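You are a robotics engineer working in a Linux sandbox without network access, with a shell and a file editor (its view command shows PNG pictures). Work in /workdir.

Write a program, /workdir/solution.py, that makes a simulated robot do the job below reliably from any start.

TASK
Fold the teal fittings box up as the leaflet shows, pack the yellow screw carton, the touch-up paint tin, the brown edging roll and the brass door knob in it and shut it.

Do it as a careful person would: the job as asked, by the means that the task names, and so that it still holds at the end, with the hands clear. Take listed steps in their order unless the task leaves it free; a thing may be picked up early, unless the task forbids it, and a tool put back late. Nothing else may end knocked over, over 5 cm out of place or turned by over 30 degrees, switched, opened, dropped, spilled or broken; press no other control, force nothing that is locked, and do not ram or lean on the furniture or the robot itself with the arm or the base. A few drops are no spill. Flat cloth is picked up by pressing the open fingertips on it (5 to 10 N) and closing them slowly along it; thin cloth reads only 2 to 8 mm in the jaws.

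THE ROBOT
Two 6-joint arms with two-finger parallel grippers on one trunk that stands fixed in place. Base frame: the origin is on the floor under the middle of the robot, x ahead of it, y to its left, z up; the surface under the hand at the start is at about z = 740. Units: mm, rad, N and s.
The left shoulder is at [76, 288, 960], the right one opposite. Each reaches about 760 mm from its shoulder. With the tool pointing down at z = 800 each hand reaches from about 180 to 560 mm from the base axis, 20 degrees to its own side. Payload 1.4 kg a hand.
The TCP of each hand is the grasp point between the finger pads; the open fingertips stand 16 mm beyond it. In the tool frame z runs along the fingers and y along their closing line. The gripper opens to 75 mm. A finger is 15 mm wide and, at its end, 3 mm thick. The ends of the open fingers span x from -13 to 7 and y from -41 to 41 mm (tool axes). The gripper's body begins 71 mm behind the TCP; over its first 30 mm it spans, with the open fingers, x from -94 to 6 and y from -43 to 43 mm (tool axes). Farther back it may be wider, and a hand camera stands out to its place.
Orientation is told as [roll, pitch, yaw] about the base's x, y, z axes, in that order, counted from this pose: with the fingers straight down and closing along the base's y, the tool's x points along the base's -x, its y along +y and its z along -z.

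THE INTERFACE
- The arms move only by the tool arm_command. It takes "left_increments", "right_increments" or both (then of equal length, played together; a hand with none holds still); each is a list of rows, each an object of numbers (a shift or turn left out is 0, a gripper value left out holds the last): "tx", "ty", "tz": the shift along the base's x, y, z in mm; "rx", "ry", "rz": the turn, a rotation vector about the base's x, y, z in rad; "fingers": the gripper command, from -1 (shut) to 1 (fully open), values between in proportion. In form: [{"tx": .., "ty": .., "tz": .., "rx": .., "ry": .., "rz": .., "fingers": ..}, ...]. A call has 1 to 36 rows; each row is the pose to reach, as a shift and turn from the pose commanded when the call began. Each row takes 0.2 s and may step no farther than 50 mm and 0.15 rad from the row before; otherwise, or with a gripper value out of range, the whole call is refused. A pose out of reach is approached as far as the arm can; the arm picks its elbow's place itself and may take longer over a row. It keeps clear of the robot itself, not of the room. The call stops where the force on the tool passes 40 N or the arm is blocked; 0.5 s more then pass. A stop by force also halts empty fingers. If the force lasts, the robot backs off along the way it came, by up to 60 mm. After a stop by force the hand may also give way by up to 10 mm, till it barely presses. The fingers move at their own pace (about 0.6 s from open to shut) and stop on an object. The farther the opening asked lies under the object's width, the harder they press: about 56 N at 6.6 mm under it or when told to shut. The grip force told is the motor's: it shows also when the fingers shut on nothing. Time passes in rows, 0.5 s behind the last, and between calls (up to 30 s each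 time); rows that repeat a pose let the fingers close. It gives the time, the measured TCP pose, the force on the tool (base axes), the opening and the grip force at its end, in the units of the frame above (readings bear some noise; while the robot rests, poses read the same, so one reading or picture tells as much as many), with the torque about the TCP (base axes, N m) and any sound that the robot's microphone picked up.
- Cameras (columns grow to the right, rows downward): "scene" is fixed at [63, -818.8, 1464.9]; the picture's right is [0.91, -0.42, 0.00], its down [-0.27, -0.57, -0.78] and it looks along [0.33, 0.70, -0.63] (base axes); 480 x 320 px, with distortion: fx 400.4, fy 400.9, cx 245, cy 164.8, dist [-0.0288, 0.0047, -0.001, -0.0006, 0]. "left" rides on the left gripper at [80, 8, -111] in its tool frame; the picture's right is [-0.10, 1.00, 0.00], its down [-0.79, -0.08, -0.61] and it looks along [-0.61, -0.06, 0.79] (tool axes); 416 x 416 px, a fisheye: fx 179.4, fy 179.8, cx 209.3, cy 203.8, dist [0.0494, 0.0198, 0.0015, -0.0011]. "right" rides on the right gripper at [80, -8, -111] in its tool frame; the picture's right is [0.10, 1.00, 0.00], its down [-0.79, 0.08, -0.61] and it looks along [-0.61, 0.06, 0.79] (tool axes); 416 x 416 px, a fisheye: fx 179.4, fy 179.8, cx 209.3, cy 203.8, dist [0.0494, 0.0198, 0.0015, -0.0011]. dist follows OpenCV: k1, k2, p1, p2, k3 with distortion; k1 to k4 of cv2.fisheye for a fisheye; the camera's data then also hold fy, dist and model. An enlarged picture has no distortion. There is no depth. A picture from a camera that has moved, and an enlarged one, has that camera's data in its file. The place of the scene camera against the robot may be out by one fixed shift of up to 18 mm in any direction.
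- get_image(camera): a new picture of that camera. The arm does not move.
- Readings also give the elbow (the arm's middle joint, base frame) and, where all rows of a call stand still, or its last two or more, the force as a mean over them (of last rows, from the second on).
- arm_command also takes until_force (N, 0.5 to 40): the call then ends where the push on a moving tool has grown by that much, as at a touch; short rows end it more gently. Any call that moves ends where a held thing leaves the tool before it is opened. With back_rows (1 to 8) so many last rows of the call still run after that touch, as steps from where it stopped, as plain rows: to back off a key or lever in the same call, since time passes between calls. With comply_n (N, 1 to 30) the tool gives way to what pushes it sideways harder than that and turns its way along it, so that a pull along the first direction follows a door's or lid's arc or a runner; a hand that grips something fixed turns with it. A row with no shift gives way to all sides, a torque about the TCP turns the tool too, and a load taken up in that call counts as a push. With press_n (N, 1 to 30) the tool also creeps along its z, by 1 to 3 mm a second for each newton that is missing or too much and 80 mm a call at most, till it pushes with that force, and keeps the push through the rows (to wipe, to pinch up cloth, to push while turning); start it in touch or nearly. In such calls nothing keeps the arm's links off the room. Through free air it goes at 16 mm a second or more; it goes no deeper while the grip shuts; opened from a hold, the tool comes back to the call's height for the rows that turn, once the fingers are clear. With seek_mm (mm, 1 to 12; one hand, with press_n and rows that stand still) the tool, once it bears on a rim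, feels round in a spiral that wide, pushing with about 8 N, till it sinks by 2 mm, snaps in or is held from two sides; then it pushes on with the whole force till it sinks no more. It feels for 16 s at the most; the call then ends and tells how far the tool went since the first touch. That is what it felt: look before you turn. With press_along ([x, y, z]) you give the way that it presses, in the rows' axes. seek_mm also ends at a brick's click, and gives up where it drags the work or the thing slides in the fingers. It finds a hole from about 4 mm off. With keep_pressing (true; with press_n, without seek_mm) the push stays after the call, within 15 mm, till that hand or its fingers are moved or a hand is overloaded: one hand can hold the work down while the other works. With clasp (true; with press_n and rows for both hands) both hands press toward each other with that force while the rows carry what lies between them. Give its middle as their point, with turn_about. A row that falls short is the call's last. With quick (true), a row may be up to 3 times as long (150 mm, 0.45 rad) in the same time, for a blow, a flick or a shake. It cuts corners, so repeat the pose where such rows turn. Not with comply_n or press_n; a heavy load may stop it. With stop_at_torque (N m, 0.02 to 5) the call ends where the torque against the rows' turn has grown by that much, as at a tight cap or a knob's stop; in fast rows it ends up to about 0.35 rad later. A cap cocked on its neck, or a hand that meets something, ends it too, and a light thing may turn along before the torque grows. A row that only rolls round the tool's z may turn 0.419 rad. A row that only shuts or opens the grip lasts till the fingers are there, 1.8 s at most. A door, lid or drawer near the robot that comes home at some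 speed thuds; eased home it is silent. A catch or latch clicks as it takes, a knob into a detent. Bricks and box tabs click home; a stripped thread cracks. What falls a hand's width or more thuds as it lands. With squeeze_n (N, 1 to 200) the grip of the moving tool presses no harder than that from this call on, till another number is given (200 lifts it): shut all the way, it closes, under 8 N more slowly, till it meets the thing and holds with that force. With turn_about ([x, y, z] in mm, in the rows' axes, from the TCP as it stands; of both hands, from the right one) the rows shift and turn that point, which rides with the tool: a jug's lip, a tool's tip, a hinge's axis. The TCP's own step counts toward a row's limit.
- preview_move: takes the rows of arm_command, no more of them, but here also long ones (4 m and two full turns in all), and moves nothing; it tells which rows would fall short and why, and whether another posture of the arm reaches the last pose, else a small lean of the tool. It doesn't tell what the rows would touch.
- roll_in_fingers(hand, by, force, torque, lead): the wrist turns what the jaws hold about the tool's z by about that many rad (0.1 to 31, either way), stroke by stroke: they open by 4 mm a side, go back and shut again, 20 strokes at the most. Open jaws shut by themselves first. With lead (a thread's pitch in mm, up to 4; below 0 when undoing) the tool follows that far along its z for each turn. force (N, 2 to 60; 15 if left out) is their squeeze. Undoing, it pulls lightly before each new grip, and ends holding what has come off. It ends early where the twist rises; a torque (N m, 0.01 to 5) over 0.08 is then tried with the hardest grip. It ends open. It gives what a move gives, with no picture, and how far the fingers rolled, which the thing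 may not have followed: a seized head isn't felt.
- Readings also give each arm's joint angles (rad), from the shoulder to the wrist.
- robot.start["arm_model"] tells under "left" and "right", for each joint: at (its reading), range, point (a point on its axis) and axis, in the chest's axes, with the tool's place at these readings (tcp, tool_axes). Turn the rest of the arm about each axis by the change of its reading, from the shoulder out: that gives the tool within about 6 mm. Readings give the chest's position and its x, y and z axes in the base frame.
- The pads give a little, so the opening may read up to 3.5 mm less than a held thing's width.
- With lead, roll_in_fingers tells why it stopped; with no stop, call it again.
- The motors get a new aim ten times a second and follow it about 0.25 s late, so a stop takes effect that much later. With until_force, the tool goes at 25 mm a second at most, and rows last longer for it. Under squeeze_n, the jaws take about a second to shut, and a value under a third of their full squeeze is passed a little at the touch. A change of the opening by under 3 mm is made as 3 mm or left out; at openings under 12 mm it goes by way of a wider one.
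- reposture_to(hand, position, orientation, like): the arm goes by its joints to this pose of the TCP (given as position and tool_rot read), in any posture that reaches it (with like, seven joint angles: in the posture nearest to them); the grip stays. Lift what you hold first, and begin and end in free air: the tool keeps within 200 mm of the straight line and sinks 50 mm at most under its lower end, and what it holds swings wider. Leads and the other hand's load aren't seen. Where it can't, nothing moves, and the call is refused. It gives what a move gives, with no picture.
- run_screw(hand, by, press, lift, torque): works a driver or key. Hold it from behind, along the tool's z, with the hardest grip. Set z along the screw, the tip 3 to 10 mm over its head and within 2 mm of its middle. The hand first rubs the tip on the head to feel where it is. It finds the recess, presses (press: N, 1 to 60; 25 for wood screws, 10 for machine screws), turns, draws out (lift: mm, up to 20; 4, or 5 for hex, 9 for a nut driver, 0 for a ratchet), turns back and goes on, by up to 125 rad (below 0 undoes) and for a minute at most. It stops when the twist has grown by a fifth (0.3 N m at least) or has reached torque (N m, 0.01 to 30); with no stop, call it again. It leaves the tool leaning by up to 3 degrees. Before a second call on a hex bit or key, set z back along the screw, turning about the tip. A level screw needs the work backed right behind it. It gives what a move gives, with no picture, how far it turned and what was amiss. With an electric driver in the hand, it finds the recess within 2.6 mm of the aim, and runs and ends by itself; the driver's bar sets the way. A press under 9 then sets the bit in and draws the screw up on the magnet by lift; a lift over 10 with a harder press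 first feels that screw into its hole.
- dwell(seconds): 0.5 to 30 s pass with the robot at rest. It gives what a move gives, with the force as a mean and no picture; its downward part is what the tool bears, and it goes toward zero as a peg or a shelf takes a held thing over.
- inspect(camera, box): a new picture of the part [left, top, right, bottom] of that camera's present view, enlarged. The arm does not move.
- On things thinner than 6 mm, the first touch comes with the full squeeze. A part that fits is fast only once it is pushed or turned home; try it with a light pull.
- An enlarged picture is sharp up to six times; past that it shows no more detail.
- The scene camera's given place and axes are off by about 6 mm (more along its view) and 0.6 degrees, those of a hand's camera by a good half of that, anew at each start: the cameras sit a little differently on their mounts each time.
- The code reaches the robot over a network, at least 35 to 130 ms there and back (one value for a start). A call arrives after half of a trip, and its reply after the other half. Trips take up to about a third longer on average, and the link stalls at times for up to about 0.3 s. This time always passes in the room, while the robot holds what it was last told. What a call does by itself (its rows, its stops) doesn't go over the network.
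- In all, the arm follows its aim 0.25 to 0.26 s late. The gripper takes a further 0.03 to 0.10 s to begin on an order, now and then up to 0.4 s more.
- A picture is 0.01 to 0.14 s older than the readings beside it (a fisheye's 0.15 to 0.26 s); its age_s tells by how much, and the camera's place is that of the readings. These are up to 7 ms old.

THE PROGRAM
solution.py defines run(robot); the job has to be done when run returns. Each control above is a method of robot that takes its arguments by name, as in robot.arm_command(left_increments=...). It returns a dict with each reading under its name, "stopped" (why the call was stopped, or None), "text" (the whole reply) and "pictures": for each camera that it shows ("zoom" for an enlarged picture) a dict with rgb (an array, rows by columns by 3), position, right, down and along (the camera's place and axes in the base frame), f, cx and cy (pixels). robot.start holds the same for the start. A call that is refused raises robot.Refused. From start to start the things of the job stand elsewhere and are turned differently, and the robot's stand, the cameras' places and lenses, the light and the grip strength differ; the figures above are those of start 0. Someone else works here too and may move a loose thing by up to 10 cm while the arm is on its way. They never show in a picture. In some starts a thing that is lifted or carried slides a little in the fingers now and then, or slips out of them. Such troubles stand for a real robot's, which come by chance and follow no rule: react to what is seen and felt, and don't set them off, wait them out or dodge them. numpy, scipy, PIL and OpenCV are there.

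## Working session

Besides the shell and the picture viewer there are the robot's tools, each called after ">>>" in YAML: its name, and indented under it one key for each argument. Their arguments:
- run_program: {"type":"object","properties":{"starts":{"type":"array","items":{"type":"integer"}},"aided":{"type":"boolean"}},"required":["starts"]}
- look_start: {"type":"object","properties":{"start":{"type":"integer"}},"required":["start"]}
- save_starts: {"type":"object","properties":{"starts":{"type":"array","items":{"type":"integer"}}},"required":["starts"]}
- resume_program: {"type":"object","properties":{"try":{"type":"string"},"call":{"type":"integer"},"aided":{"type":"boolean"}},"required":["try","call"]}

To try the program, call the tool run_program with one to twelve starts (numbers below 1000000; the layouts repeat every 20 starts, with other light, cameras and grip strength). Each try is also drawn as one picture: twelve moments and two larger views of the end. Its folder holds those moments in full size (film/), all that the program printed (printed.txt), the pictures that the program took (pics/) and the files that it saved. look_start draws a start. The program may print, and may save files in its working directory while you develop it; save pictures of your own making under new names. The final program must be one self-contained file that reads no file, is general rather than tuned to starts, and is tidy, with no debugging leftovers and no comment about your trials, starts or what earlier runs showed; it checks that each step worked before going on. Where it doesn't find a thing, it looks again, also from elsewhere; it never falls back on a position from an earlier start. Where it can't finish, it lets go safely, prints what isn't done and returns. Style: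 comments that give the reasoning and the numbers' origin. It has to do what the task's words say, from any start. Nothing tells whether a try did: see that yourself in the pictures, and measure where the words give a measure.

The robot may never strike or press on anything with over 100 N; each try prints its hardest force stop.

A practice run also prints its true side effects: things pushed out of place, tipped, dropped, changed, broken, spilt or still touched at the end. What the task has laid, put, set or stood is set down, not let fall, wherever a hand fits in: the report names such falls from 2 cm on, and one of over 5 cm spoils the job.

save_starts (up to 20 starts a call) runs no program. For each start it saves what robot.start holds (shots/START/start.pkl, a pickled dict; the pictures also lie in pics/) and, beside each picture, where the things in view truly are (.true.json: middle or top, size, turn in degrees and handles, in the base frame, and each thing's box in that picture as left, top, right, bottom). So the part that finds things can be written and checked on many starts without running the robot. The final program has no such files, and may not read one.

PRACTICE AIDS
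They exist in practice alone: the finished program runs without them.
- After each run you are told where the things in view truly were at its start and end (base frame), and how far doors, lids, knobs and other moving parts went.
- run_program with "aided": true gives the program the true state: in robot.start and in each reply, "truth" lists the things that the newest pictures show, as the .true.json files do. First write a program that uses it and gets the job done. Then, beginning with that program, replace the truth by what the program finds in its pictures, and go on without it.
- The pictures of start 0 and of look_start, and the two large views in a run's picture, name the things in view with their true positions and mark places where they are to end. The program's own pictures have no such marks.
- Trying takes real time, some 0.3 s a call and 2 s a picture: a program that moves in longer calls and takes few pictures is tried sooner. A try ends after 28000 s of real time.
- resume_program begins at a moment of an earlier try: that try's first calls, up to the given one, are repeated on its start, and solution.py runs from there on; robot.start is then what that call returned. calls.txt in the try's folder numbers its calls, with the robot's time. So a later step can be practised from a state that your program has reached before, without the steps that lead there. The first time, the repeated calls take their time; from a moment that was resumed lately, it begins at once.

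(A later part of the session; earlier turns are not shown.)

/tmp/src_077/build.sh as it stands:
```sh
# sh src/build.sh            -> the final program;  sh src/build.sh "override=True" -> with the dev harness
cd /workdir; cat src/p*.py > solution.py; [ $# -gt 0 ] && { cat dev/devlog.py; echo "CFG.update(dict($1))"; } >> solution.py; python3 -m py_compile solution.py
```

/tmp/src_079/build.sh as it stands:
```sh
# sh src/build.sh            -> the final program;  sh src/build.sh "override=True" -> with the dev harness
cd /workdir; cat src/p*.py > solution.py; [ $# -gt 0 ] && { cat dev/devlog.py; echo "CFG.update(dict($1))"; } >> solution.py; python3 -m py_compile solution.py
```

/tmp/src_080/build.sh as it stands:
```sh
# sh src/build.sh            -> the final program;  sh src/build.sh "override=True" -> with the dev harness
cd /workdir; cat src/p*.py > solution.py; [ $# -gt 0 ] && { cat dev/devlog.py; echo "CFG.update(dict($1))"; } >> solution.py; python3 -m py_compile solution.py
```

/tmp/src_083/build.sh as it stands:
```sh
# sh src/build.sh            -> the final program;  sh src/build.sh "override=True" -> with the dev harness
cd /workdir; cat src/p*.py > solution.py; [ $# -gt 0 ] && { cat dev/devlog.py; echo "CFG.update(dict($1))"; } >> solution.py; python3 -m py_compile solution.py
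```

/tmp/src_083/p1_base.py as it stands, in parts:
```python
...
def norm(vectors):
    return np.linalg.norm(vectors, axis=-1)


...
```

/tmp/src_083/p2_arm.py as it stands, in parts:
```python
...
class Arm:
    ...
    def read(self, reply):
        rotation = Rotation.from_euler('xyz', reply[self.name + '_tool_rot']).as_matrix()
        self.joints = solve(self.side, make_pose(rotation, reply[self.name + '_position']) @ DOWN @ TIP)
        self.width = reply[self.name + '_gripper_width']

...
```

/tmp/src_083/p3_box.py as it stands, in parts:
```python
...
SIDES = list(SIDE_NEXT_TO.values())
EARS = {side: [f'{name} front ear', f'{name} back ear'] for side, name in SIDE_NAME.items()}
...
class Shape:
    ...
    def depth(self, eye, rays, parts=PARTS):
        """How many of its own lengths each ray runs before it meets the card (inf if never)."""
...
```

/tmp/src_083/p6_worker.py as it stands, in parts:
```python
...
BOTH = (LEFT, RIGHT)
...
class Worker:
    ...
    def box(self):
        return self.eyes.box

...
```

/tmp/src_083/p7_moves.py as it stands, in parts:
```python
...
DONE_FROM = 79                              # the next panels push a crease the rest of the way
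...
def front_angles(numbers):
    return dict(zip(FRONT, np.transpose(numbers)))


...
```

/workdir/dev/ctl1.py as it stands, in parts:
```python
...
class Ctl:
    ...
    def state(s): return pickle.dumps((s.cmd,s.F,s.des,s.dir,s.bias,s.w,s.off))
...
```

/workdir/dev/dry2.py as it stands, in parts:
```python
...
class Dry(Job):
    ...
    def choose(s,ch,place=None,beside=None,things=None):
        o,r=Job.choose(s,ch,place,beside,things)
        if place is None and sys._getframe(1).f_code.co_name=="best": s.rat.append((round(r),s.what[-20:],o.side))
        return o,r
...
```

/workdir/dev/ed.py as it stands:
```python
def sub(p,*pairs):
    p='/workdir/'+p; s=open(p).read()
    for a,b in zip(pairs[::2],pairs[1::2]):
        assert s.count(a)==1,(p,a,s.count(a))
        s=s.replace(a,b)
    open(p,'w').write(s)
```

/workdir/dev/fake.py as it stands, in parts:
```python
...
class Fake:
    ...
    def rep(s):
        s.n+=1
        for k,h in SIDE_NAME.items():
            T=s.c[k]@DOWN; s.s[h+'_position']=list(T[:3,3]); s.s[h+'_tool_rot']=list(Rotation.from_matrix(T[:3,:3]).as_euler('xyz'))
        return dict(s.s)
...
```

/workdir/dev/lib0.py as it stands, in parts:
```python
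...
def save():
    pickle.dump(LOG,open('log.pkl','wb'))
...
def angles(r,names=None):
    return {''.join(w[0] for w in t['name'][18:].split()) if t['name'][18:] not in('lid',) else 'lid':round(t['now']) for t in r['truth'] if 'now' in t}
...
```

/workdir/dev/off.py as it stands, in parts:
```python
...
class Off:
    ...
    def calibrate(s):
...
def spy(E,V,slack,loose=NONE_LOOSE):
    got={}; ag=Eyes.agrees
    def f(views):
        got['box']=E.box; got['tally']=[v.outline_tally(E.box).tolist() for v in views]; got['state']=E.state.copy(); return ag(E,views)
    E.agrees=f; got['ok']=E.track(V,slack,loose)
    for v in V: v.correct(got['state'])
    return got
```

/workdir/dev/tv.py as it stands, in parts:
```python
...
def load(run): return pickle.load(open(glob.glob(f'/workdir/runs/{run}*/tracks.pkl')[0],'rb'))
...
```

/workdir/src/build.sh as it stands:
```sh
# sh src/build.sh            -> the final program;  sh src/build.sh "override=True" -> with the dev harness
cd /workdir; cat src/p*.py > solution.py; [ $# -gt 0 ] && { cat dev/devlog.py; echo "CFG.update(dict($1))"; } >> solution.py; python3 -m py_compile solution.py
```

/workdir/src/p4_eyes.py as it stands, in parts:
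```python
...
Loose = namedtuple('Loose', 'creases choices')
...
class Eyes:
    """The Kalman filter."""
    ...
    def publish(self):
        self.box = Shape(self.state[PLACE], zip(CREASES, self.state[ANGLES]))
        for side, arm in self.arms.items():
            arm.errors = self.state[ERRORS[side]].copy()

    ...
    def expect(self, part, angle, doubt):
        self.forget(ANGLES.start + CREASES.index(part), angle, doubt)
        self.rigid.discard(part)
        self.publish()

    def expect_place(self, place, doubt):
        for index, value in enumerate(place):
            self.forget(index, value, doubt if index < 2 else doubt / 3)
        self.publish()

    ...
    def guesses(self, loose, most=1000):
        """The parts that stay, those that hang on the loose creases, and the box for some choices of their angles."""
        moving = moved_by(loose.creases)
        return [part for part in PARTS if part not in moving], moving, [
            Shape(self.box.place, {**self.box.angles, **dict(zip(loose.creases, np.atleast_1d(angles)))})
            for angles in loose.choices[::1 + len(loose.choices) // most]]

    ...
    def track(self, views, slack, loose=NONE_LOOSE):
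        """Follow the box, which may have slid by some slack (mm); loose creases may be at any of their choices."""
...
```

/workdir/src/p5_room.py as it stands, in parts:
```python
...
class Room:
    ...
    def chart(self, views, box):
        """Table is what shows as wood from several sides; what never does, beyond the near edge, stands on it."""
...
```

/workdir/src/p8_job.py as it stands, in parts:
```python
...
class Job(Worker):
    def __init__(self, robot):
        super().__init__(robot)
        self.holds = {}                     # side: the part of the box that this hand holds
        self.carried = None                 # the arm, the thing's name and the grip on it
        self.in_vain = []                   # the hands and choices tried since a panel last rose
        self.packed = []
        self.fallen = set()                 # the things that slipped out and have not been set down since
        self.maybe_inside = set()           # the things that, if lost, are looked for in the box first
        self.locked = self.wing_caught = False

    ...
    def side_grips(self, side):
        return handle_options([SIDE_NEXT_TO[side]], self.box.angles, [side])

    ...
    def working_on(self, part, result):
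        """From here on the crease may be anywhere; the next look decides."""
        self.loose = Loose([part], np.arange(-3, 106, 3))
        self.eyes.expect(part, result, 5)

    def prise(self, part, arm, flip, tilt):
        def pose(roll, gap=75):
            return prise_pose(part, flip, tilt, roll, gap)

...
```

```bash
cd /workdir; python3 - <<'E'
from PIL import Image, ImageDraw
import glob,os
d='runs/085_start230/pics/'
names='170_left 171_right 172_zoom 186_left 187_right 188_zoom 201_left 202_right 203_zoom 216_left 217_right 218_zoom 232_left 233_right 234_zoom 248_left 249_right 250_zoom 254_right 255_left 256_zoom 262_left 263_right 264_zoom'.split()
S=260
W=Image.new('RGB',(6*S,4*S),'white')
for i,n in enumerate(names):
    a=Image.open(d+n+'.png'); a.thumbnail((S,S)); W.paste(a,((i%6)*S,(i//6)*S)); ImageDraw.Draw(W).text(((i%6)*S+3,(i//6)*S+3),n,fill='red')
W.save('/tmp/a230.png')
d='runs/085_start231/pics/'
names='853_left 861_left 875_left 889_left 905_right 920_right 932_left 933_right 935_zoom 939_left 946_zoom 980_zoom'.split()
W=Image.new('RGB',(6*S,2*S),'white')
for i,n in enumerate(names):
    a=Image.open(d+n+'.png'); a.thumbnail((S,S)); W.paste(a,((i%6)*S,(i//6)*S)); ImageDraw.Draw(W).text(((i%6)*S+3,(i//6)*S+3),n,fill='red')
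W.save('/tmp/a231.png')
E
sed -n 135,260p runs/085_start230/calls.txt | awk '{printf "%s:%s:%s ", $1,$2,substr($4,1,5)}'
```

```text
135:211.5:get_i 136:212.5:arm_c 137:214.5:arm_c 138:216.4:arm_c 139:218.7:arm_c 140:221.3:arm_c 141:222.4:dwell 142:222.5:get_i 143:222.6:get_i 144:222.6:inspe 145:224.7:arm_c 146:225.8:dwell 147:225.8:get_i 148:226.8:arm_c 149:227.6:arm_c 150:229.4:arm_c 151:231.3:arm_c 152:233.4:arm_c 153:234.9:arm_c 154:237.9:arm_c 155:238.9:dwell 156:239.0:get_i 157:239.0:get_i 158:239.1:inspe 159:242.4:arm_c 160:243.5:dwell 161:243.5:get_i 162:244.5:arm_c 163:245.3:arm_c 164:246.5:arm_c 165:248.6:arm_c 166:251.1:arm_c 167:253.3:arm_c 168:255.2:arm_c 169:256.3:dwell 170:256.4:get_i 171:256.4:get_i 172:256.5:inspe 173:259.7:arm_c 174:263.1:arm_c 175:264.2:dwell 176:264.2:get_i 177:265.2:arm_c 178:267.0:arm_c 179:269.0:arm_c 180:271.1:arm_c 181:273.0:arm_c 182:275.9:arm_c 183:277.0:dwell 184:277.1:get_i 185:277.1:get_i 186:277.2:inspe 187:280.5:arm_c 188:281.6:dwell 189:281.6:get_i 190:282.6:arm_c 191:283.4:arm_c 192:284.2:arm_c 193:285.1:arm_c 194:287.5:arm_c 195:289.9:arm_c 196:292.1:arm_c 197:293.9:arm_c 198:294.9:dwell 199:295.0:get_i 200:295.0:get_i 201:295.1:inspe 202:298.1:arm_c 203:299.1:dwell 204:299.2:get_i 205:300.2:arm_c 206:301.8:arm_c 207:303.6:arm_c 208:307.1:arm_c 209:317.7:dwell 210:320.5:arm_c 211:322.4:arm_c 212:323.5:dwell 213:323.5:get_i 214:323.6:get_i 215:323.7:inspe 216:329.7:arm_c 217:332.5:arm_c 218:333.6:dwell 219:333.6:get_i 220:333.7:get_i 221:333.8:inspe 222:335.1:arm_c 223:336.8:arm_c 224:339.2:arm_c 225:340.3:dwell 226:340.3:get_i 227:340.4:get_i 228:340.5:inspe 229:347.6:arm_c 230:348.7:dwell 231:348.8:get_i 232:350.2:arm_c 233:352.1:arm_c 234:357.4:arm_c 235:367.9:dwell 236:370.7:arm_c 237:372.5:arm_c 238:373.5:dwell 239:373.6:get_i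 240:373.7:get_i 241:373.7:inspe 242:378.9:arm_c 243:379.9:dwell 244:380.0:get_i 245:381.4:arm_c 246:382.9:arm_c 247:388.9:arm_c 248:399.5:dwell 249:402.3:arm_c 250:404.0:arm_c 251:405.1:dwell 252:405.1:get_i 253:405.2:get_i 254:405.3:inspe 255:410.5:arm_c 256:413.6:arm_c 257:417.5:arm_c 258:418.6:dwell 259:418.6:get_i 260:420.2:arm_c 
```

View /tmp/a230.png

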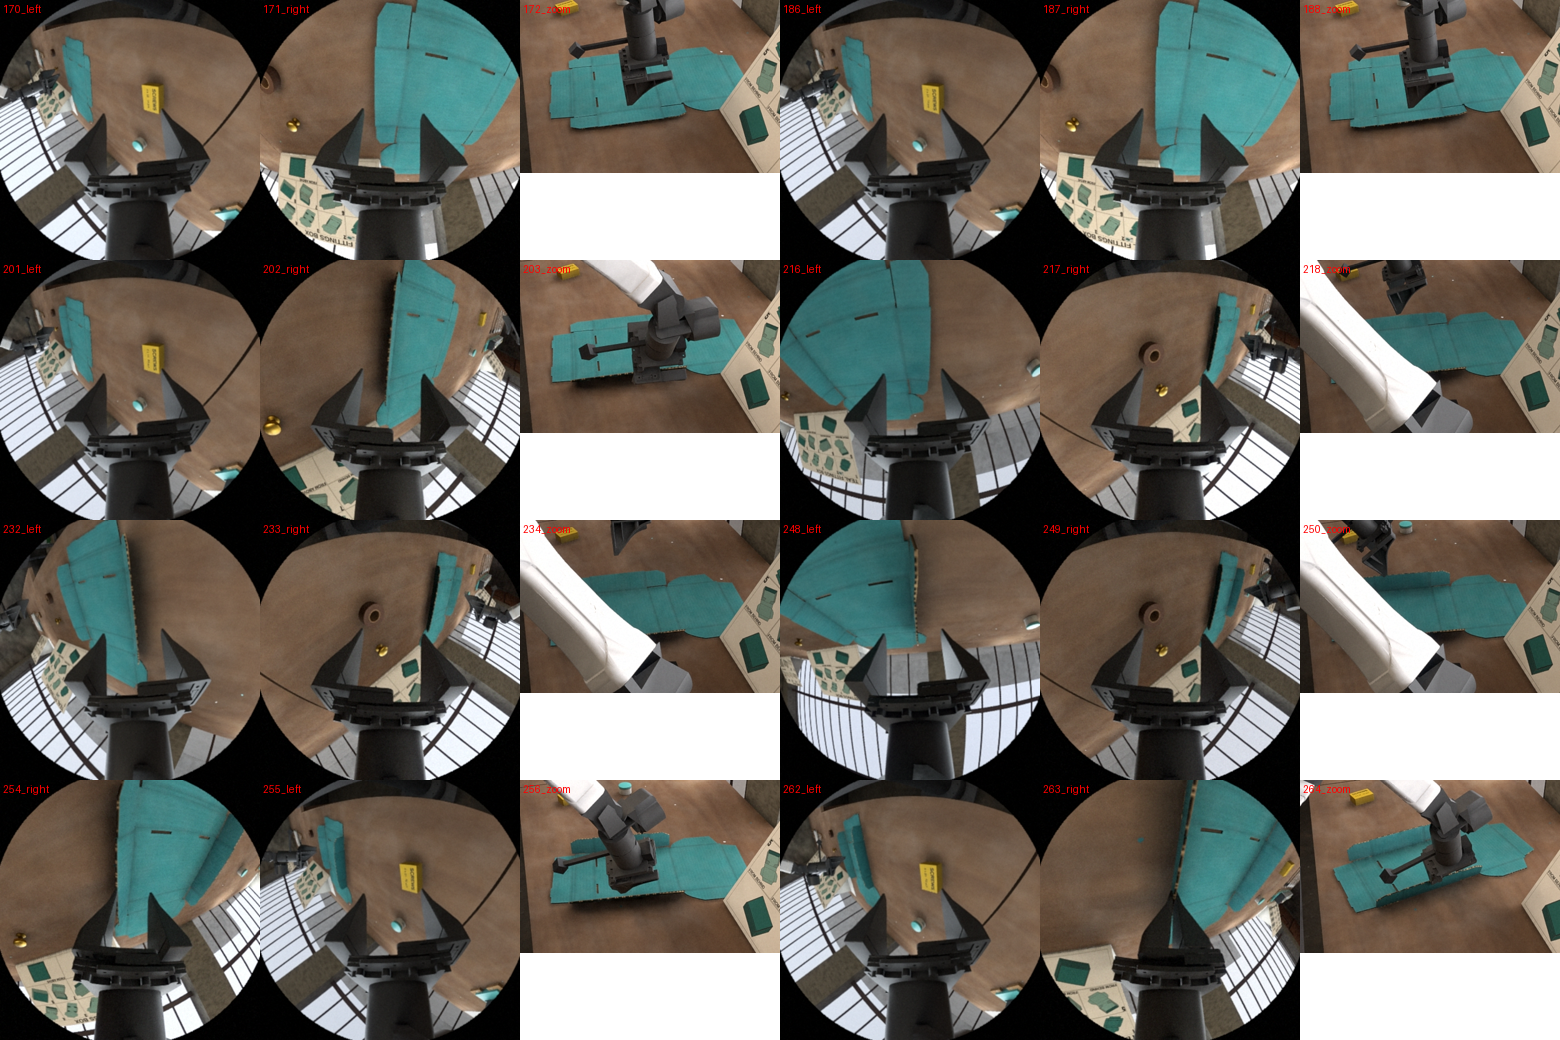

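View /tmp/a231.png

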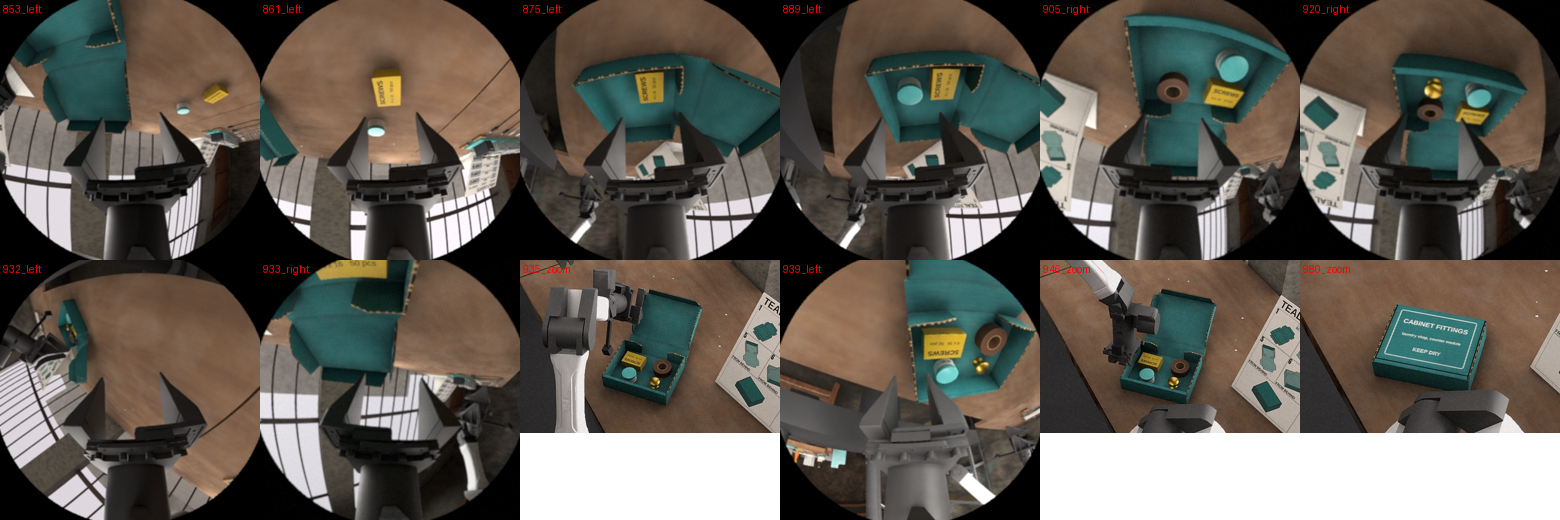

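```bash
cd /workdir; cat > /tmp/r230.py <<'E'
exec(open('/workdir/dev/off.py').read())
O=Off('085_start230'); E=O.calibrate()
print(E.box.place, {k:round(v) for k,v in E.box.angles.items() if abs(v)>1})
def show(tag,g): print(tag,g['ok'],g['tally'],np.round(g['box'].place,1),{k:round(v,1) for k,v in g['box'].angles.items() if abs(v)>1.5})
L=lambda p: Loose([p],np.arange(-3,106,3))
V=lambda *n:[O.view(k) for k in n]
show('094',spy(E,V(94,95,96),8))
show('162',spy(E,V(162),3))
E.expect('right side',6,5); show('170',spy(E,V(170,171,172),8,L('right side')))
show('176',spy(E,V(176),3))
E.expect('right side',17,5); show('186',spy(E,V(186,187,188),8,L('right side')))
show('191',spy(E,V(191),3))
st=E.state.copy(),E.covariance.copy()
E.expect('right side',53,5)
sc=Eyes.scan
def scan(views,loose):
    self=E
    fixed, moving, shapes = self.guesses(loose)
    print('place before scan',self.box.place)
    for view in views:
        rays, verdicts = view.verdicts()
        free = np.isinf(self.box.depth(view.eye, rays, fixed))
        rays, verdicts = rays[free], verdicts[free]
        area = min(3 * norm(self.box.pose[:3, 3] - view.eye) / view.focal[0], 5) ** 2
        print(view.n,[int(area * verdicts[np.isfinite(shape.depth(view.eye, rays, moving))].sum()) for shape in shapes])
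    sc(E,views,loose); print('scan ->',{p:E.box.angles[p] for p in loose.creases})
E.scan=scan
show('201',spy(E,V(201,202,203),8,L('right side')))
del E.scan
show('207',spy(E,V(207),3))
E.expect('left side',6,5); show('216',spy(E,V(216,217,218),8,L('left side')))
show('222',spy(E,V(222),3))
E.expect('left side',53,5); show('232',spy(E,V(232,233,234),8,L('left side')))
show('238',spy(E,V(238),3))
E.expect('left side',86,5); show('248',spy(E,V(248,249,250),8,L('left side')))
show('254',spy(E,V(254),3))
show('254',spy(E,V(254,255,256),3))
E
python3 /tmp/r230.py; sed -n 1,40p dev/tv.py | head -60
```

```text
[426.6 -38.4  -7. ] {}
094 True [[127, 0], [158, 0], [104, 0]] [426.7 -38.1  -7. ] {}
162 True [[100, 1]] [426.1 -38.   -7. ] {}
170 True [[139, 0], [107, 1], [154, 1]] [425.3 -40.5  -6.4] {'right side': np.float64(6.9)}
176 True [[97, 1]] [425.7 -41.   -6.5] {'right side': np.float64(6.7)}
186 True [[135, 0], [100, 1], [150, 2]] [424.3 -41.4  -6. ] {'right side': np.float64(17.4)}
191 True [[109, 3]] [424.7 -42.1  -6.1] {'right side': np.float64(17.3)}
place before scan [426.  -43.   -6.2]
201 [625, 750, 875, 975, 1100, 1200, 1350, 1425, 1525, 1675, 1725, 1800, 1900, 2000, 2100, 2125, 2200, 2225, 2225, 2225, 2225, 2225, 2225, 2225, 2225, 2225, 2225, 2225, 2225, 2225, 2225, 2200, 2200, 2200, 2175, 2175, 2125]
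202 [-17648, -16900, -16327, -16078, -14956, -14632, -13336, -12787, -11641, -10519, -9397, -8101, -6904, -5533, -4237, -2742, -1271, 0, 348, 174, 274, 299, 299, 299, 299, 299, 299, 348, 324, 348, 348, 348, 348, 348, 373, 398, 423]
203 [-6974, -6495, -5834, -5288, -4660, -4082, -3487, -3057, -2627, -2231, -1768, -1404, -958, -578, -148, -49, -66, -66, -66, -66, -49, -49, -49, -49, -49, -49, -49, -49, -49, -66, -66, -49, -49, -49, -49, -49, -49]
scan -> {'right side': np.float64(51.0)}
201 True [[135, 0], [140, 0], [104, 0]] [426.  -42.1  -6.4] {'front wall': np.float64(2.0), 'back wall': np.float64(1.7), 'lid': np.float64(-2.2), 'left side': np.float64(2.8), 'right side': np.float64(49.2)}
207 True [[107, 2]] [426.5 -41.4  -6.7] {'front wall': np.float64(2.0), 'lid': np.float64(-1.9), 'left side': np.float64(2.6), 'right side': np.float64(49.2)}
216 True [[105, 1], [131, 0], [93, 0]] [426.2 -37.5  -6.8] {'left side': np.float64(12.9), 'right side': np.float64(49.1)}
222 True [[109, 3]] [427.3 -37.6  -6.5] {'left side': np.float64(13.1), 'right side': np.float64(48.9)}
232 True [[137, 0], [129, 0], [95, 0]] [424.4 -40.7  -6.4] {'front wall': np.float64(1.7), 'left side': np.float64(47.2), 'right side': np.float64(49.3)}
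238 True [[87, 0]] [425.4 -41.6  -6.5] {'front wall': np.float64(1.6), 'left side': np.float64(47.2), 'right side': np.float64(48.7)}
248 True [[98, 0], [133, 2], [92, 1]] [424.2 -27.7  -8.8] {'front wall': np.float64(1.8), 'left side': np.float64(86.2), 'left front ear': np.float64(-2.7), 'left back ear': np.float64(-2.7), 'right side': np.float64(47.9)}
254 True [[92, 3]] [423.4 -28.1  -8.5] {'front wall': np.float64(1.6), 'left side': np.float64(86.0), 'left front ear': np.float64(-2.8), 'left back ear': np.float64(-3.7), 'right side': np.float64(46.6)}
254 True [[91, 4], [163, 0], [120, 0]] [424.5 -28.3  -8.6] {'front wall': np.float64(1.6), 'left side': np.float64(85.8), 'left front ear': np.float64(-3.0), 'left back ear': np.float64(-4.3), 'right side': np.float64(46.1)}
"""replay logged tracks: python3 dev/tv.py RUN n n ... -> pics/sheet.png (red belied, green borne out, grey neither)"""
import sys,glob
exec(open('/workdir/dev/rep.py').read())
def load(run): return pickle.load(open(glob.glob(f'/workdir/runs/{run}*/tracks.pkl')[0],'rb'))
def replay(rec,P,slack=None):
    arms={s:Arm(s) for s in(1,-1)}; E=Eyes(arms); E.state=rec['state'].copy(); E.covariance=rec['cov'].copy(); E.publish()
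    if abs(rec['truth']['inner wall']-90)<12 and rec['truth']['wall top']>80: E.rigid.update(LOCKED)
    E.rigid-={p for p in LID_FLAPS if abs(E.box.angles[p])>2}
    V=[]
    for n in rec['views']:
        p,g,a,_=P[n]; arm=None
        if a: arm=Arm(a[0]); arm.joints,arm.sense=a[1],a[2]
        V.append(View(p,g,arm))
    got={}
    ag=E.agrees
    def spy(views):
        got['box']=E.box; got['tally']=sum(v.outline_tally(E.box) for v in views); got['state']=E.state.copy(); return ag(views)
    E.agrees=spy
    got['ok']=E.track(V,rec['slack'] if slack is None else slack,Loose(*rec['loose']) if rec['loose'] else NONE_LOOSE)
    for v in V: v.correct(got['state'])
    return E,V,got
def paint(v,shape,scale=1.5):
    im=cv2.resize(np.clip(v.rgb[...,::-1]*1.2,0,255).astype(np.uint8),None,fx=scale,fy=scale,interpolation=cv2.INTER_CUBIC)
    points,across,pixel,line,_=v.expect_edges(shape); margin=across*(2.5*pixel+2)[:,None]
    i,o=(card_or_wood(v.sample(v.warmth,points+k*margin)) for k in(-1,1))
    for p,l,a,b in zip(v.project(points),line,i,o):
        c=(255,0,255) if l else (0,255,0) if a-b==2 else (0,0,255) if a<0 or b>0 else (160,160,160)
        if abs(p).max()<3000: cv2.circle(im,tuple(int(x) for x in (p+.5)*scale),1+(c==(0,0,255)),c,-1)
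    return im
if __name__=='__main__' and len(sys.argv)>2 and 'tv.py' in sys.argv[0]:
    T,P=load(sys.argv[1]); ims=[]
    for n in map(int,sys.argv[2:]):
        rec=[t for t in T if t['n']==n][-1]; E,V,g=replay(rec,P)
        print(n,g['ok'],g['tally'],(g['box'].place-rec['tplace']).round(),{p[:14]:(round(g['box'].angles[p]),rec['truth'][p]) for p in CREASES if abs(g['box'].angles[p]-rec['truth'][p])>3})
        ims+=[paint(v,g['box'],620/max(v.rgb.shape)) for v in V]
    sheet(ims,min(3,len(ims)),'/workdir/pics/sheet.png')
```

```bash
cd /workdir; cat > /tmp/r230b.py <<'E'
exec(open('/workdir/dev/off.py').read())
O=Off('085_start230'); E=O.calibrate()
L=lambda p,top=106: Loose([p],np.arange(-3,top,3))
V=lambda *n:[O.view(k) for k in n]
E.track(V(94,95,96),8); E.track(V(162),3)
E.expect('right side',6,5); E.track(V(170,171,172),8,L('right side')); E.track(V(176),3)
E.expect('right side',17,5); E.track(V(186,187,188),8,L('right side')); E.track(V(191),3)
st=E.state.copy(),E.covariance.copy()
rng=np.random.default_rng(0); views=V(201,202,203)
for k in range(14):
    d=rng.multivariate_normal(np.zeros(len(st[0])),st[1])*1.5
    out=[]
    for top in (106,58):
        E.state,E.covariance=st[0]+d,st[1].copy(); E.publish(); E.expect('right side',53,5)
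        ok=E.track(views,8,L('right side',top)); out.append((ok,round(E.box.angles['right side'],1)))
    print(out)
for a in (60,70,80,90,100):
    E.state,E.covariance=st[0].copy(),st[1].copy(); E.publish(); E.expect('right side',a,5)
    g=spy(E,views,8); print('from',a,g['ok'],g['tally'],round(g['box'].angles['right side'],1))
E
time python3 /tmp/r230b.py
```

```text
[(True, np.float64(48.9)), (True, np.float64(48.9))]
[(True, np.float64(48.9)), (True, np.float64(48.9))]
[(True, np.float64(49.1)), (True, np.float64(49.1))]
[(True, np.float64(49.1)), (True, np.float64(49.1))]
[(True, np.float64(49.3)), (True, np.float64(49.3))]
[(True, np.float64(49.1)), (True, np.float64(49.1))]
[(True, np.float64(50.4)), (True, np.float64(50.4))]
[(True, np.float64(51.1)), (True, np.float64(51.1))]
[(True, np.float64(49.8)), (True, np.float64(49.8))]
[(True, np.float64(49.4)), (True, np.float64(49.4))]
[(True, np.float64(48.3)), (True, np.float64(48.3))]
[(True, np.float64(49.0)), (True, np.float64(49.0))]
[(True, np.float64(47.8)), (True, np.float64(47.8))]
[(True, np.float64(47.8)), (True, np.float64(47.8))]
from 60 True [[135, 0], [146, 0], [105, 0]] 46.5
from 70 True [[134, 0], [202, 1], [103, 0]] 53.7
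from 80 True [[132, 1], [157, 0], [105, 3]] 84.7
from 90 True [[131, 0], [155, 0], [106, 4]] 91.5
from 100 True [[130, 0], [157, 0], [106, 3]] 95.3
real	0m15.205s
user	0m25.706s
sys	0m0.176s
```

```bash
cd /workdir; cp -r src /tmp/src_085; python3 - <<'E'
exec(open('dev/ed.py').read())
sub('src/p8_job.py',
'''        self.in_vain = []                   # the hands and choices tried since a panel last rose
''',
'''        self.in_vain = []                   # the hands and choices tried since a panel last rose
        self.overfolded = set()             # the panels that have been folded far enough to stay upright
''',
'''        """From here on the crease may be anywhere; the next look decides."""
        self.loose = Loose([part], np.arange(-3, 106, 3))
''',
'''        """From here on the crease may be anywhere; the next look decides.

        Seen edge-on, a half-raised panel looks like an upright one, but a shallow fold leaves only about 53 degrees."""
        if result >= DONE_FROM:
            self.overfolded.add(part)
        self.loose = Loose([part], np.arange(-3, 106 if part in self.overfolded else 58, 3))
''')
E
diff -r /tmp/src_085 src; cat dev/dry2.py; awk 'length>120' src/*.py | head
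```

```text
diff -r /tmp/src_085/p8_job.py src/p8_job.py
22a23
>         self.overfolded = set()             # the panels that have been folded far enough to stay upright
185,186c186,191
<         """From here on the crease may be anywhere; the next look decides."""
<         self.loose = Loose([part], np.arange(-3, 106, 3))
---
>         """From here on the crease may be anywhere; the next look decides.
> 
>         Seen edge-on, a half-raised panel looks like an upright one, but a shallow fold leaves only about 53 degrees."""
>         if result >= DONE_FROM:
>             self.overfolded.add(part)
>         self.loose = Loose([part], np.arange(-3, 106 if part in self.overfolded else 58, 3))
"""dry run of the real program on logged rooms, ideal robot and perception"""
exec(open('dev/rep.py').read()); exec(open('dev/fake.py').read())
D=pickle.load(open('/tmp/D.pkl','rb'))
import os
VERB=len(sys.argv)>1
class Dry(Job):
    def survey(s):
        V,E=D[s.run]; H=[v for i,v in enumerate(V[:24]) if i%12<5]
        for a in s.arms.values(): s.motion.get_in_step(a)
        s.eyes.expect_place(E.box.place,1); s.room.chart(H,E.box); s.room.charted=True
        for a in s.arms.values(): s.rest(a)
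        return H
    def look(s,slack=8): s.loose=NONE_LOOSE; s.pics+=3
    def find_box(s): pass
    def picture(s,arm): s.pics+=1; return None
    def sighting(s,name,view,near): return 2,np.array(near,float)
    def glance(s,arm): s.pics+=1
    def grip_card(s,arm,pose): s.move(arm,s.way(pose,0),step=5,hold=4)
    def choose(s,ch,place=None,beside=None,things=None):
        o,r=Job.choose(s,ch,place,beside,things)
        if place is None and sys._getframe(1).f_code.co_name=="best": s.rat.append((round(r),s.what[-20:],o.side))
        return o,r
    def bring(s,*a,**k):
        p=s.box.place.copy(); Job.bring(s,*a,**k)
        if norm(p-s.box.place)>1: s.moves.append(s.what.replace('folding the ','')[:12]+str(s.box.place.round().astype(int).tolist()))
    def until(s,what,*a):
        s.what=what
        if os.environ.get('KNOCK'):
            if 'raising' in what:
                for p in ('left back ear','right back ear'): s.eyes.expect(p,77,1)
            if 'shutting' in what:
                for p,x in (('left wing',78),('right wing',78),('back wall',9),('lid',40)): s.eyes.expect(p,x,1)
        Job.until(s,what,*a)
def watch(tr,gaps):
    j=J[0]; B={k:balls(k,tr[k],40) for k in tr}
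    for k in tr:
        if any(sys._getframe(i).f_code.co_name in('prise','press','lift_off') for i in range(4,8)) or not j.room.charted or norm(tr[k][0,:3,3]-tr[k][-1,:3,3])<1e-6: continue
        c=j.room.clearance(k,tr[k],30).min()
        if c<-15:
            ce,ra,jo=B[k]; z=ce[...,2]
            parts=dict(lim=150*(np.minimum(jo-JOINT_LOW,JOINT_HIGH-jo)-.05),stretch=180*(1-np.cos(jo[...,2:3]-.24))-13,body=off_body(ce[...,:len(HAND),:])-HAND[:,3]-10,table=2*(z-ra-TABLE)[...,6:],fix=np.maximum(j.room.distance(ce),z-TABLE-280)-ra-8)
            n=min(parts,key=lambda n:parts[n].min())
            j.warn.append((j.what[-16:],k,'room',round(c),n,np.unravel_index(parts[n].argmin(),parts[n].shape),len(ce),sys._getframe(7).f_code.co_name))
        g=gap_between(B[k][0][:,6:],B[k][1][6:],j.box.points(moved_by(j.loose.creases) if j.loose else ()),0).min()
        if g<-11:
            P=j.box.points(moved_by(j.loose.creases) if j.loose else ()); d=norm(B[k][0][:,6:,None]-P)-B[k][1][6:,None]; a,b,c=np.unravel_index(d.argmin(),d.shape)
            j.warn.append((j.what[-16:],k,'card',round(g),f'{sys._getframe(4).f_code.co_name}/{sys._getframe(7).f_code.co_name} row {a}/{len(d)} ball {b+6} at {apply(np.linalg.inv(j.box.pose),P[c]).round()}'))
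    g=gap_between(B[1][0],B[1][1],*B[-1][:2]).min()
    if g<15: j.warn.append((j.what[-16:],'arms',round(g)))
_call=Motion.call
def call(s,name,**kw):
    r=_call(s,name,**kw); j=J[0]
    for a in s.arms.values():
        if a.gap==0 and kw.get('squeeze_n')==25 and a.name+'_increments' in kw: a.fw=[t.width for n,t in THINGS.items() if n in j.what][0]
        if a.gap==0 and kw.get('squeeze_n') in (11,13): a.fw=60
        if a.gap==0 and kw.get('squeeze_n')==18: a.fw=9
        if a.gap>0: a.fw=None
        if getattr(a,'fw',None): a.width=a.fw
    if 'locking' in j.what: s.clicks+=1
    return r
Motion.call=call; Eyes.admit=lambda s,v:None
_pin=pinpoint
def pinpoint(mark,view,near,floor=0): return _pin(mark,view,near,floor) if view else (np.array(near,float),1)
for run in ['039_start'+a for a in sys.argv[1:]] or D:
    st=pickle.load(open(f'runs/{run}/log.pkl','rb'))[0]; r=Fake(st); j=Dry(r); J=[j]; j.run=run; j.rat=[]; j.moves=[]; j.warn=[]; j.pics=0; j.what=''; r.watch=watch; t0=time.time()
    j.eyes.state[17:]=0; j.eyes.publish(); FRICTION[:]=0
    try:
        for s in j.steps(): j.until(*s)
    except GiveUp as e: print('GIVEUP',e)
    print(run[4:],'calls',r.n,'pics',j.pics,'t',round(r.s['t']),'cpu',round(time.time()-t0),*j.moves)
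    print('   low',[x for x in j.rat if x[0]<5]); print('   warn',*sorted(set(j.warn),key=str)[:6],sep='\n     ')
```

```bash
cd /workdir; sh src/build.sh; cat > /tmp/room.py <<'E'
exec(open('dev/rep.py').read()); exec(open('dev/fake.py').read())
D=pickle.load(open('/tmp/D.pkl','rb'))
for run in list(D)[:6]:
    st=pickle.load(open(f'runs/{run}/log.pkl','rb'))[0]; j=Job(Fake(st))
    V,E=D[run]; H=[v for i,v in enumerate(V[:24]) if i%12<5]
    j.eyes.expect_place(E.box.place,1); j.room.chart(H,E.box)
    for p in SIDES: j.eyes.expect(p,78,1)
    for s in BOTH:
        for e in EARS[s]: j.eyes.expect(e,86,1)
    for p,a in front_angles((24,2,10)).items(): j.eyes.expect(p,a,1)
    print(run,[[round(j.choose(j.side_grips(s),pl)[1]) for s in BOTH] for pl in [(465,28,37),(430,30,38),(415,0,-13),(490,60,45),(430,-30,30),(460,90,53)]])
E
python3 /tmp/room.py; python3 dev/dry2.py $(python3 -c "
import pickle; print(*[k.split('start')[1] for k in list(pickle.load(open('/tmp/D.pkl','rb')))[:1]])" 2>/dev/null || echo 0) 2>&1 | tail -8
```

```text
039_start0 [[19, 19], [19, 19], [19, 19], [19, 18], [19, 19], [19, 18]]
039_start12 [[19, 19], [19, 19], [19, 19], [19, 18], [19, 19], [19, 18]]
039_start14 [[19, 19], [19, 19], [19, 19], [19, 18], [19, 19], [19, 18]]
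039_start15 [[19, 19], [19, 19], [19, 19], [19, 18], [19, 19], [19, 18]]
039_start16 [[19, 19], [19, 19], [19, 19], [19, 18], [19, 19], [19, 18]]
039_start17 [[19, 19], [19, 19], [19, 19], [19, 18], [19, 19], [19, 18]]
start0 calls 346 pics 174 t 730 cpu 74 left side up[380, 30, 0] left front e[415, 0, 13] right front [400, 60, -13] locking the [460, 30, 38] left wing in[290, -120, 45] right wing i[275, -120, 22] flap in[290, -120, 45] raising the [355, -10, 38] shutting the[385, -10, 45]
   low []
   warn
     ('he right wing in', -1, 'room', -19, 'table', (np.int64(5), np.int64(0)), 6, 'prise')
     ('he right wing in', -1, 'room', -23, 'table', (np.int64(0), np.int64(0)), 15, 'prise')
     ('he right wing in', -1, 'room', -23, 'table', (np.int64(6), np.int64(0)), 7, 'prise')
     ('he right wing in', -1, 'room', -34, 'table', (np.int64(0), np.int64(0)), 15, 'prise')
     ('he right wing in', -1, 'room', -34, 'table', (np.int64(4), np.int64(0)), 5, 'prise')
```

>>> run_program:
  starts: [230,261,264,266,267,270,272,274,275,276,278,279]
  aided: false

```text
start 230: the program ran to its end; ended at 1303 s after 758 calls; force stops 0; side effects: none; picture: runs/087_start230/film.png
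truly, at the start (base frame, mm): teal fittings box middle [431.0, -42.0, 741.0], turned -97.0 degrees; yellow screw carton middle [265.0, 130.0, 752.0], turned -71.0 degrees; teal fittings box inside top [432.0, -42.0, 743.0], turned -97.0 degrees; touch-up paint tin middle [520.0, 223.0, 755.0], turned 151.0 degrees; brown edging roll middle [305.0, -261.0, 751.0], turned -140.0 degrees; brass door knob middle [456.0, -322.0, 753.0], turned -138.0 degrees; teal fittings box right front ear middle [314.0, -149.0, 741.0], turned to -0.0 degrees (shut 90.0, open 0.0); teal fittings box right side middle [415.0, -162.0, 741.0], turned to 0.0 degrees (shut 90.0, open 0.0); teal fittings box left front ear middle [345.0, 91.0, 742.0], turned to 0.0 degrees (shut 90.0, open 0.0); teal fittings box front wall middle [331.0, -29.0, 741.0], turned to -0.0 degrees (shut 90.0, open 0.0); teal fittings box left side middle [446.0, 78.0, 741.0], turned to 0.0 degrees (shut 90.0, open 0.0); teal fittings box right back ear middle [515.0, -174.0, 742.0], turned to 0.0 degrees (shut 90.0, open 0.0); teal fittings box wall top middle [304.0, -26.0, 741.0], turned to -0.0 degrees (shut 90.0, open 0.0); teal fittings box inner wall middle [277.0, -22.0, 741.0], turned to -0.0 degrees (shut 90.0, open 0.0); teal fittings box back wall middle [531.0, -55.0, 741.0], turned to -0.0 degrees (shut 90.0, open 0.0); teal fittings box left back ear middle [545.0, 65.0, 741.0], turned to 0.0 degrees (shut 90.0, open 0.0)
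truly, at the end (base frame, mm): teal fittings box left side middle [305.0, 60.0, 766.0], turned to 89.5 degrees (shut 90.0, open 0.0); teal fittings box wall top middle [325.0, -60.0, 790.0], turned to 89.1 degrees (shut 90.0, open 0.0); teal fittings box front wall middle [323.0, -62.0, 766.0], turned to 89.4 degrees (shut 90.0, open 0.0); fittings box leaflet middle [713.0, -416.0, 873.0], turned -90.0 degrees; teal fittings box inner wall middle [328.0, -57.0, 766.0], turned to 90.0 degrees (shut 90.0, open 0.0); teal fittings box right side middle [446.0, -73.0, 766.0], turned to 89.5 degrees (shut 90.0, open 0.0); teal fittings box right lid wing middle [445.0, -68.0, 768.0], turned to 87.8 degrees (shut 90.0, open 0.0); teal fittings box back wall middle [428.0, 49.0, 766.0], turned to 90.2 degrees (shut 90.0, open 0.0)
truly, parts that move: teal fittings box right front ear turns from 90 (shut) to 0 (open) degrees: -0 at the start, -13.8 to 144.7 on the way, 89.6 at the end; teal fittings box right side turns from 90 (shut) to 0 (open) degrees: 0 at the start, 0 to 142.7 on the way, 89.5 at the end; teal fittings box left front ear turns from 90 (shut) to 0 (open) degrees: 0 at the start, -13.7 to 143.4 on the way, 89.6 at the end; teal fittings box front wall turns from 90 (shut) to 0 (open) degrees: -0 at the start, -0 to 91.1 on the way, 89.4 at the end; teal fittings box left side turns from 90 (shut) to 0 (open) degrees: 0 at the start, 0 to 142.7 on the way, 89.5 at the end; teal fittings box right back ear turns from 90 (shut) to 0 (open) degrees: 0 at the start, -14.1 to 145.3 on the way, 86.4 at the end; teal fittings box wall top turns from 90 (shut) to 0 (open) degrees: -0 at the start, -0 to 96.3 on the way, 89.1 at the end; teal fittings box inner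 wall turns from 90 (shut) to 0 (open) degrees: -0 at the start, -0 to 111 on the way, 90 at the end
moving the door knob aside: it is not where it should be
The box is folded, packed and shut.

start 261: the program ran to its end; ended at 1275 s after 734 calls; force stops 0; side effects: none; picture: runs/087_start261/film.png
truly, at the start (base frame, mm): teal fittings box middle [369.0, -77.0, 741.0], turned -79.0 degrees; yellow screw carton middle [437.0, 281.0, 752.0], turned -155.0 degrees; teal fittings box inside top [371.0, -77.0, 743.0], turned -79.0 degrees; touch-up paint tin middle [462.0, 153.0, 755.0], turned -7.0 degrees; brown edging roll middle [255.0, -393.0, 751.0], turned 119.0 degrees; brass door knob middle [392.0, -337.0, 753.0], turned 141.0 degrees; teal fittings box left front ear middle [247.0, 22.0, 741.0], turned to -0.0 degrees (shut 90.0, open 0.0); teal fittings box left side middle [347.0, 41.0, 741.0], turned to 0.0 degrees (shut 90.0, open 0.0); teal fittings box right front ear middle [291.0, -215.0, 741.0], turned to -0.0 degrees (shut 90.0, open 0.0); teal fittings box front wall middle [270.0, -96.0, 741.0], turned to -0.0 degrees (shut 90.0, open 0.0); teal fittings box wall top middle [243.0, -101.0, 741.0], turned to -0.0 degrees (shut 90.0, open 0.0); teal fittings box inner wall middle [217.0, -106.0, 741.0], turned to -0.0 degrees (shut 90.0, open 0.0); teal fittings box right side middle [392.0, -196.0, 741.0], turned to 0.0 degrees (shut 90.0, open 0.0); teal fittings box left back ear middle [446.0, 60.0, 741.0], turned to 0.0 degrees (shut 90.0, open 0.0); teal fittings box right back ear middle [490.0, -177.0, 741.0], turned to 0.0 degrees (shut 90.0, open 0.0); teal fittings box back wall middle [468.0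, -59.0, 741.0], turned to -0.0 degrees (shut 90.0, open 0.0)
truly, at the end (base frame, mm): teal fittings box middle [368.0, -19.0, 741.0], turned -45.0 degrees; fittings box leaflet middle [636.0, -420.0, 873.0], turned -75.0 degrees; teal fittings box left lid wing middle [305.0, 49.0, 774.0], turned to 87.7 degrees (shut 90.0, open 0.0); teal fittings box wall top middle [316.0, -71.0, 790.0], turned to 89.2 degrees (shut 90.0, open 0.0); teal fittings box left side middle [300.0, 49.0, 766.0], turned to 89.5 degrees (shut 90.0, open 0.0); teal fittings box front wall middle [314.0, -73.0, 766.0], turned to 89.4 degrees (shut 90.0, open 0.0); teal fittings box lid flap middle [322.0, -65.0, 775.0], turned to 88.5 degrees (shut 90.0, open 0.0); teal fittings box right side middle [437.0, -87.0, 766.0], turned to 89.5 degrees (shut 90.0, open 0.0); teal fittings box right lid wing middle [436.0, -82.0, 774.0], turned to 87.7 degrees (shut 90.0, open 0.0); teal fittings box back wall middle [423.0, 36.0, 766.0], turned to 87.2 degrees (shut 90.0, open 0.0); teal fittings box lid middle [373.0, -14.0, 792.0], turned to 90.7 degrees (shut 90.0, open 0.0)
truly, parts that move: teal fittings box left front ear turns from 90 (shut) to 0 (open) degrees: -0 at the start, -13.6 to 143.4 on the way, 89.6 at the end; teal fittings box left side turns from 90 (shut) to 0 (open) degrees: 0 at the start, 0 to 142.6 on the way, 89.5 at the end; teal fittings box right front ear turns from 90 (shut) to 0 (open) degrees: -0 at the start, -19.1 to 144.2 on the way, 89.6 at the end; teal fittings box front wall turns from 90 (shut) to 0 (open) degrees: -0 at the start, -0.8 to 91 on the way, 89.4 at the end; teal fittings box wall top turns from 90 (shut) to 0 (open) degrees: -0 at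 the start, -0 to 97.6 on the way, 89.2 at the end; teal fittings box inner wall turns from 90 (shut) to 0 (open) degrees: -0 at the start, -0 to 109 on the way, 90 at the end; teal fittings box right side turns from 90 (shut) to 0 (open) degrees: 0 at the start, 0 to 144.6 on the way, 89.5 at the end; teal fittings box left back ear turns from 90 (shut) to 0 (open) degrees: 0 at the start, -13.9 to 146 on the way, 89.4 at the end
The box is folded, packed and shut.

start 264: the program ran to its end; ended at 1384 s after 778 calls; force stops 0; side effects: none; picture: runs/087_start264/film.png
truly, at the start (base frame, mm): teal fittings box middle [396.0, -63.0, 741.0], turned -72.0 degrees; yellow screw carton middle [440.0, 145.0, 752.0], turned -130.0 degrees; teal fittings box inside top [398.0, -63.0, 743.0], turned -72.0 degrees; touch-up paint tin middle [541.0, 194.0, 755.0], turned 68.0 degrees; brown edging roll middle [440.0, -240.0, 751.0], turned -128.0 degrees; brass door knob middle [253.0, -269.0, 753.0], turned -108.0 degrees; teal fittings box wall top middle [274.0, -102.0, 741.0], turned to -0.0 degrees (shut 90.0, open 0.0); teal fittings box front wall middle [300.0, -94.0, 741.0], turned to -0.0 degrees (shut 90.0, open 0.0); teal fittings box inner wall middle [248.0, -110.0, 741.0], turned to 0.0 degrees (shut 90.0, open 0.0); teal fittings box right front ear middle [335.0, -209.0, 741.0], turned to -0.0 degrees (shut 90.0, open 0.0); teal fittings box right side middle [432.0, -178.0, 741.0], turned to 0.0 degrees (shut 90.0, open 0.0); teal fittings box left front ear middle [262.0, 21.0, 741.0], turned to -0.0 degrees (shut 90.0, open 0.0); teal fittings box left side middle [360.0, 52.0, 741.0], turned to 0.0 degrees (shut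 90.0, open 0.0); teal fittings box back wall middle [492.0, -33.0, 741.0], turned to -0.0 degrees (shut 90.0, open 0.0); teal fittings box right back ear middle [528.0, -148.0, 741.0], turned to 0.0 degrees (shut 90.0, open 0.0); teal fittings box left back ear middle [455.0, 82.0, 741.0], turned to 0.0 degrees (shut 90.0, open 0.0)
truly, at the end (base frame, mm): teal fittings box left side middle [327.0, 68.0, 766.0], turned to 89.5 degrees (shut 90.0, open 0.0); teal fittings box back wall middle [450.0, 54.0, 766.0], turned to 89.7 degrees (shut 90.0, open 0.0); teal fittings box wall top middle [344.0, -52.0, 790.0], turned to 87.9 degrees (shut 90.0, open 0.0); teal fittings box front wall middle [341.0, -55.0, 766.0], turned to 89.4 degrees (shut 90.0, open 0.0); teal fittings box inner wall middle [346.0, -50.0, 766.0], turned to 91.3 degrees (shut 90.0, open 0.0); teal fittings box right side middle [464.0, -69.0, 766.0], turned to 89.5 degrees (shut 90.0, open 0.0); teal fittings box right lid wing middle [463.0, -64.0, 769.0], turned to 87.8 degrees (shut 90.0, open 0.0); teal fittings box lid middle [399.0, 3.0, 787.0], turned to 92.1 degrees (shut 90.0, open 0.0)
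truly, parts that move: teal fittings box wall top turns from 90 (shut) to 0 (open) degrees: -0 at the start, -0 to 88.3 on the way, 87.9 at the end; teal fittings box front wall turns from 90 (shut) to 0 (open) degrees: -0 at the start, -0.2 to 91 on the way, 89.4 at the end; teal fittings box inner wall turns from 90 (shut) to 0 (open) degrees: 0 at the start, 0 to 109.6 on the way, 91.3 at the end; teal fittings box right front ear turns from 90 (shut) to 0 (open) degrees: -0 at the start, -12.9 to 143.9 on the way, 89.6 at the end; teal fittings box right side turns from 90 (shut) to 0 (open) degrees: 0 at the start, 0 to 142.3 on the way, 89.5 at the end; teal fittings box left front ear turns from 90 (shut) to 0 (open) degrees: -0 at the start, -13 to 145 on the way, 89.6 at the end; teal fittings box left side turns from 90 (shut) to 0 (open) degrees: 0 at the start, 0 to 142.3 on the way, 89.5 at the end; teal fittings box back wall turns from 90 (shut) to 0 (open) degrees: -0 at the start, -0.9 to 90.5 on the way, 89.7 at the end
folding the left front ear in: a pose was out of reach
folding the left front ear in: a pose was out of reach
shutting the lid: the box has moved
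The box is folded, packed and shut.

start 266: the program ran to its end; ended at 1357 s after 752 calls; force stops 0; side effects: none; picture: runs/087_start266/film.png
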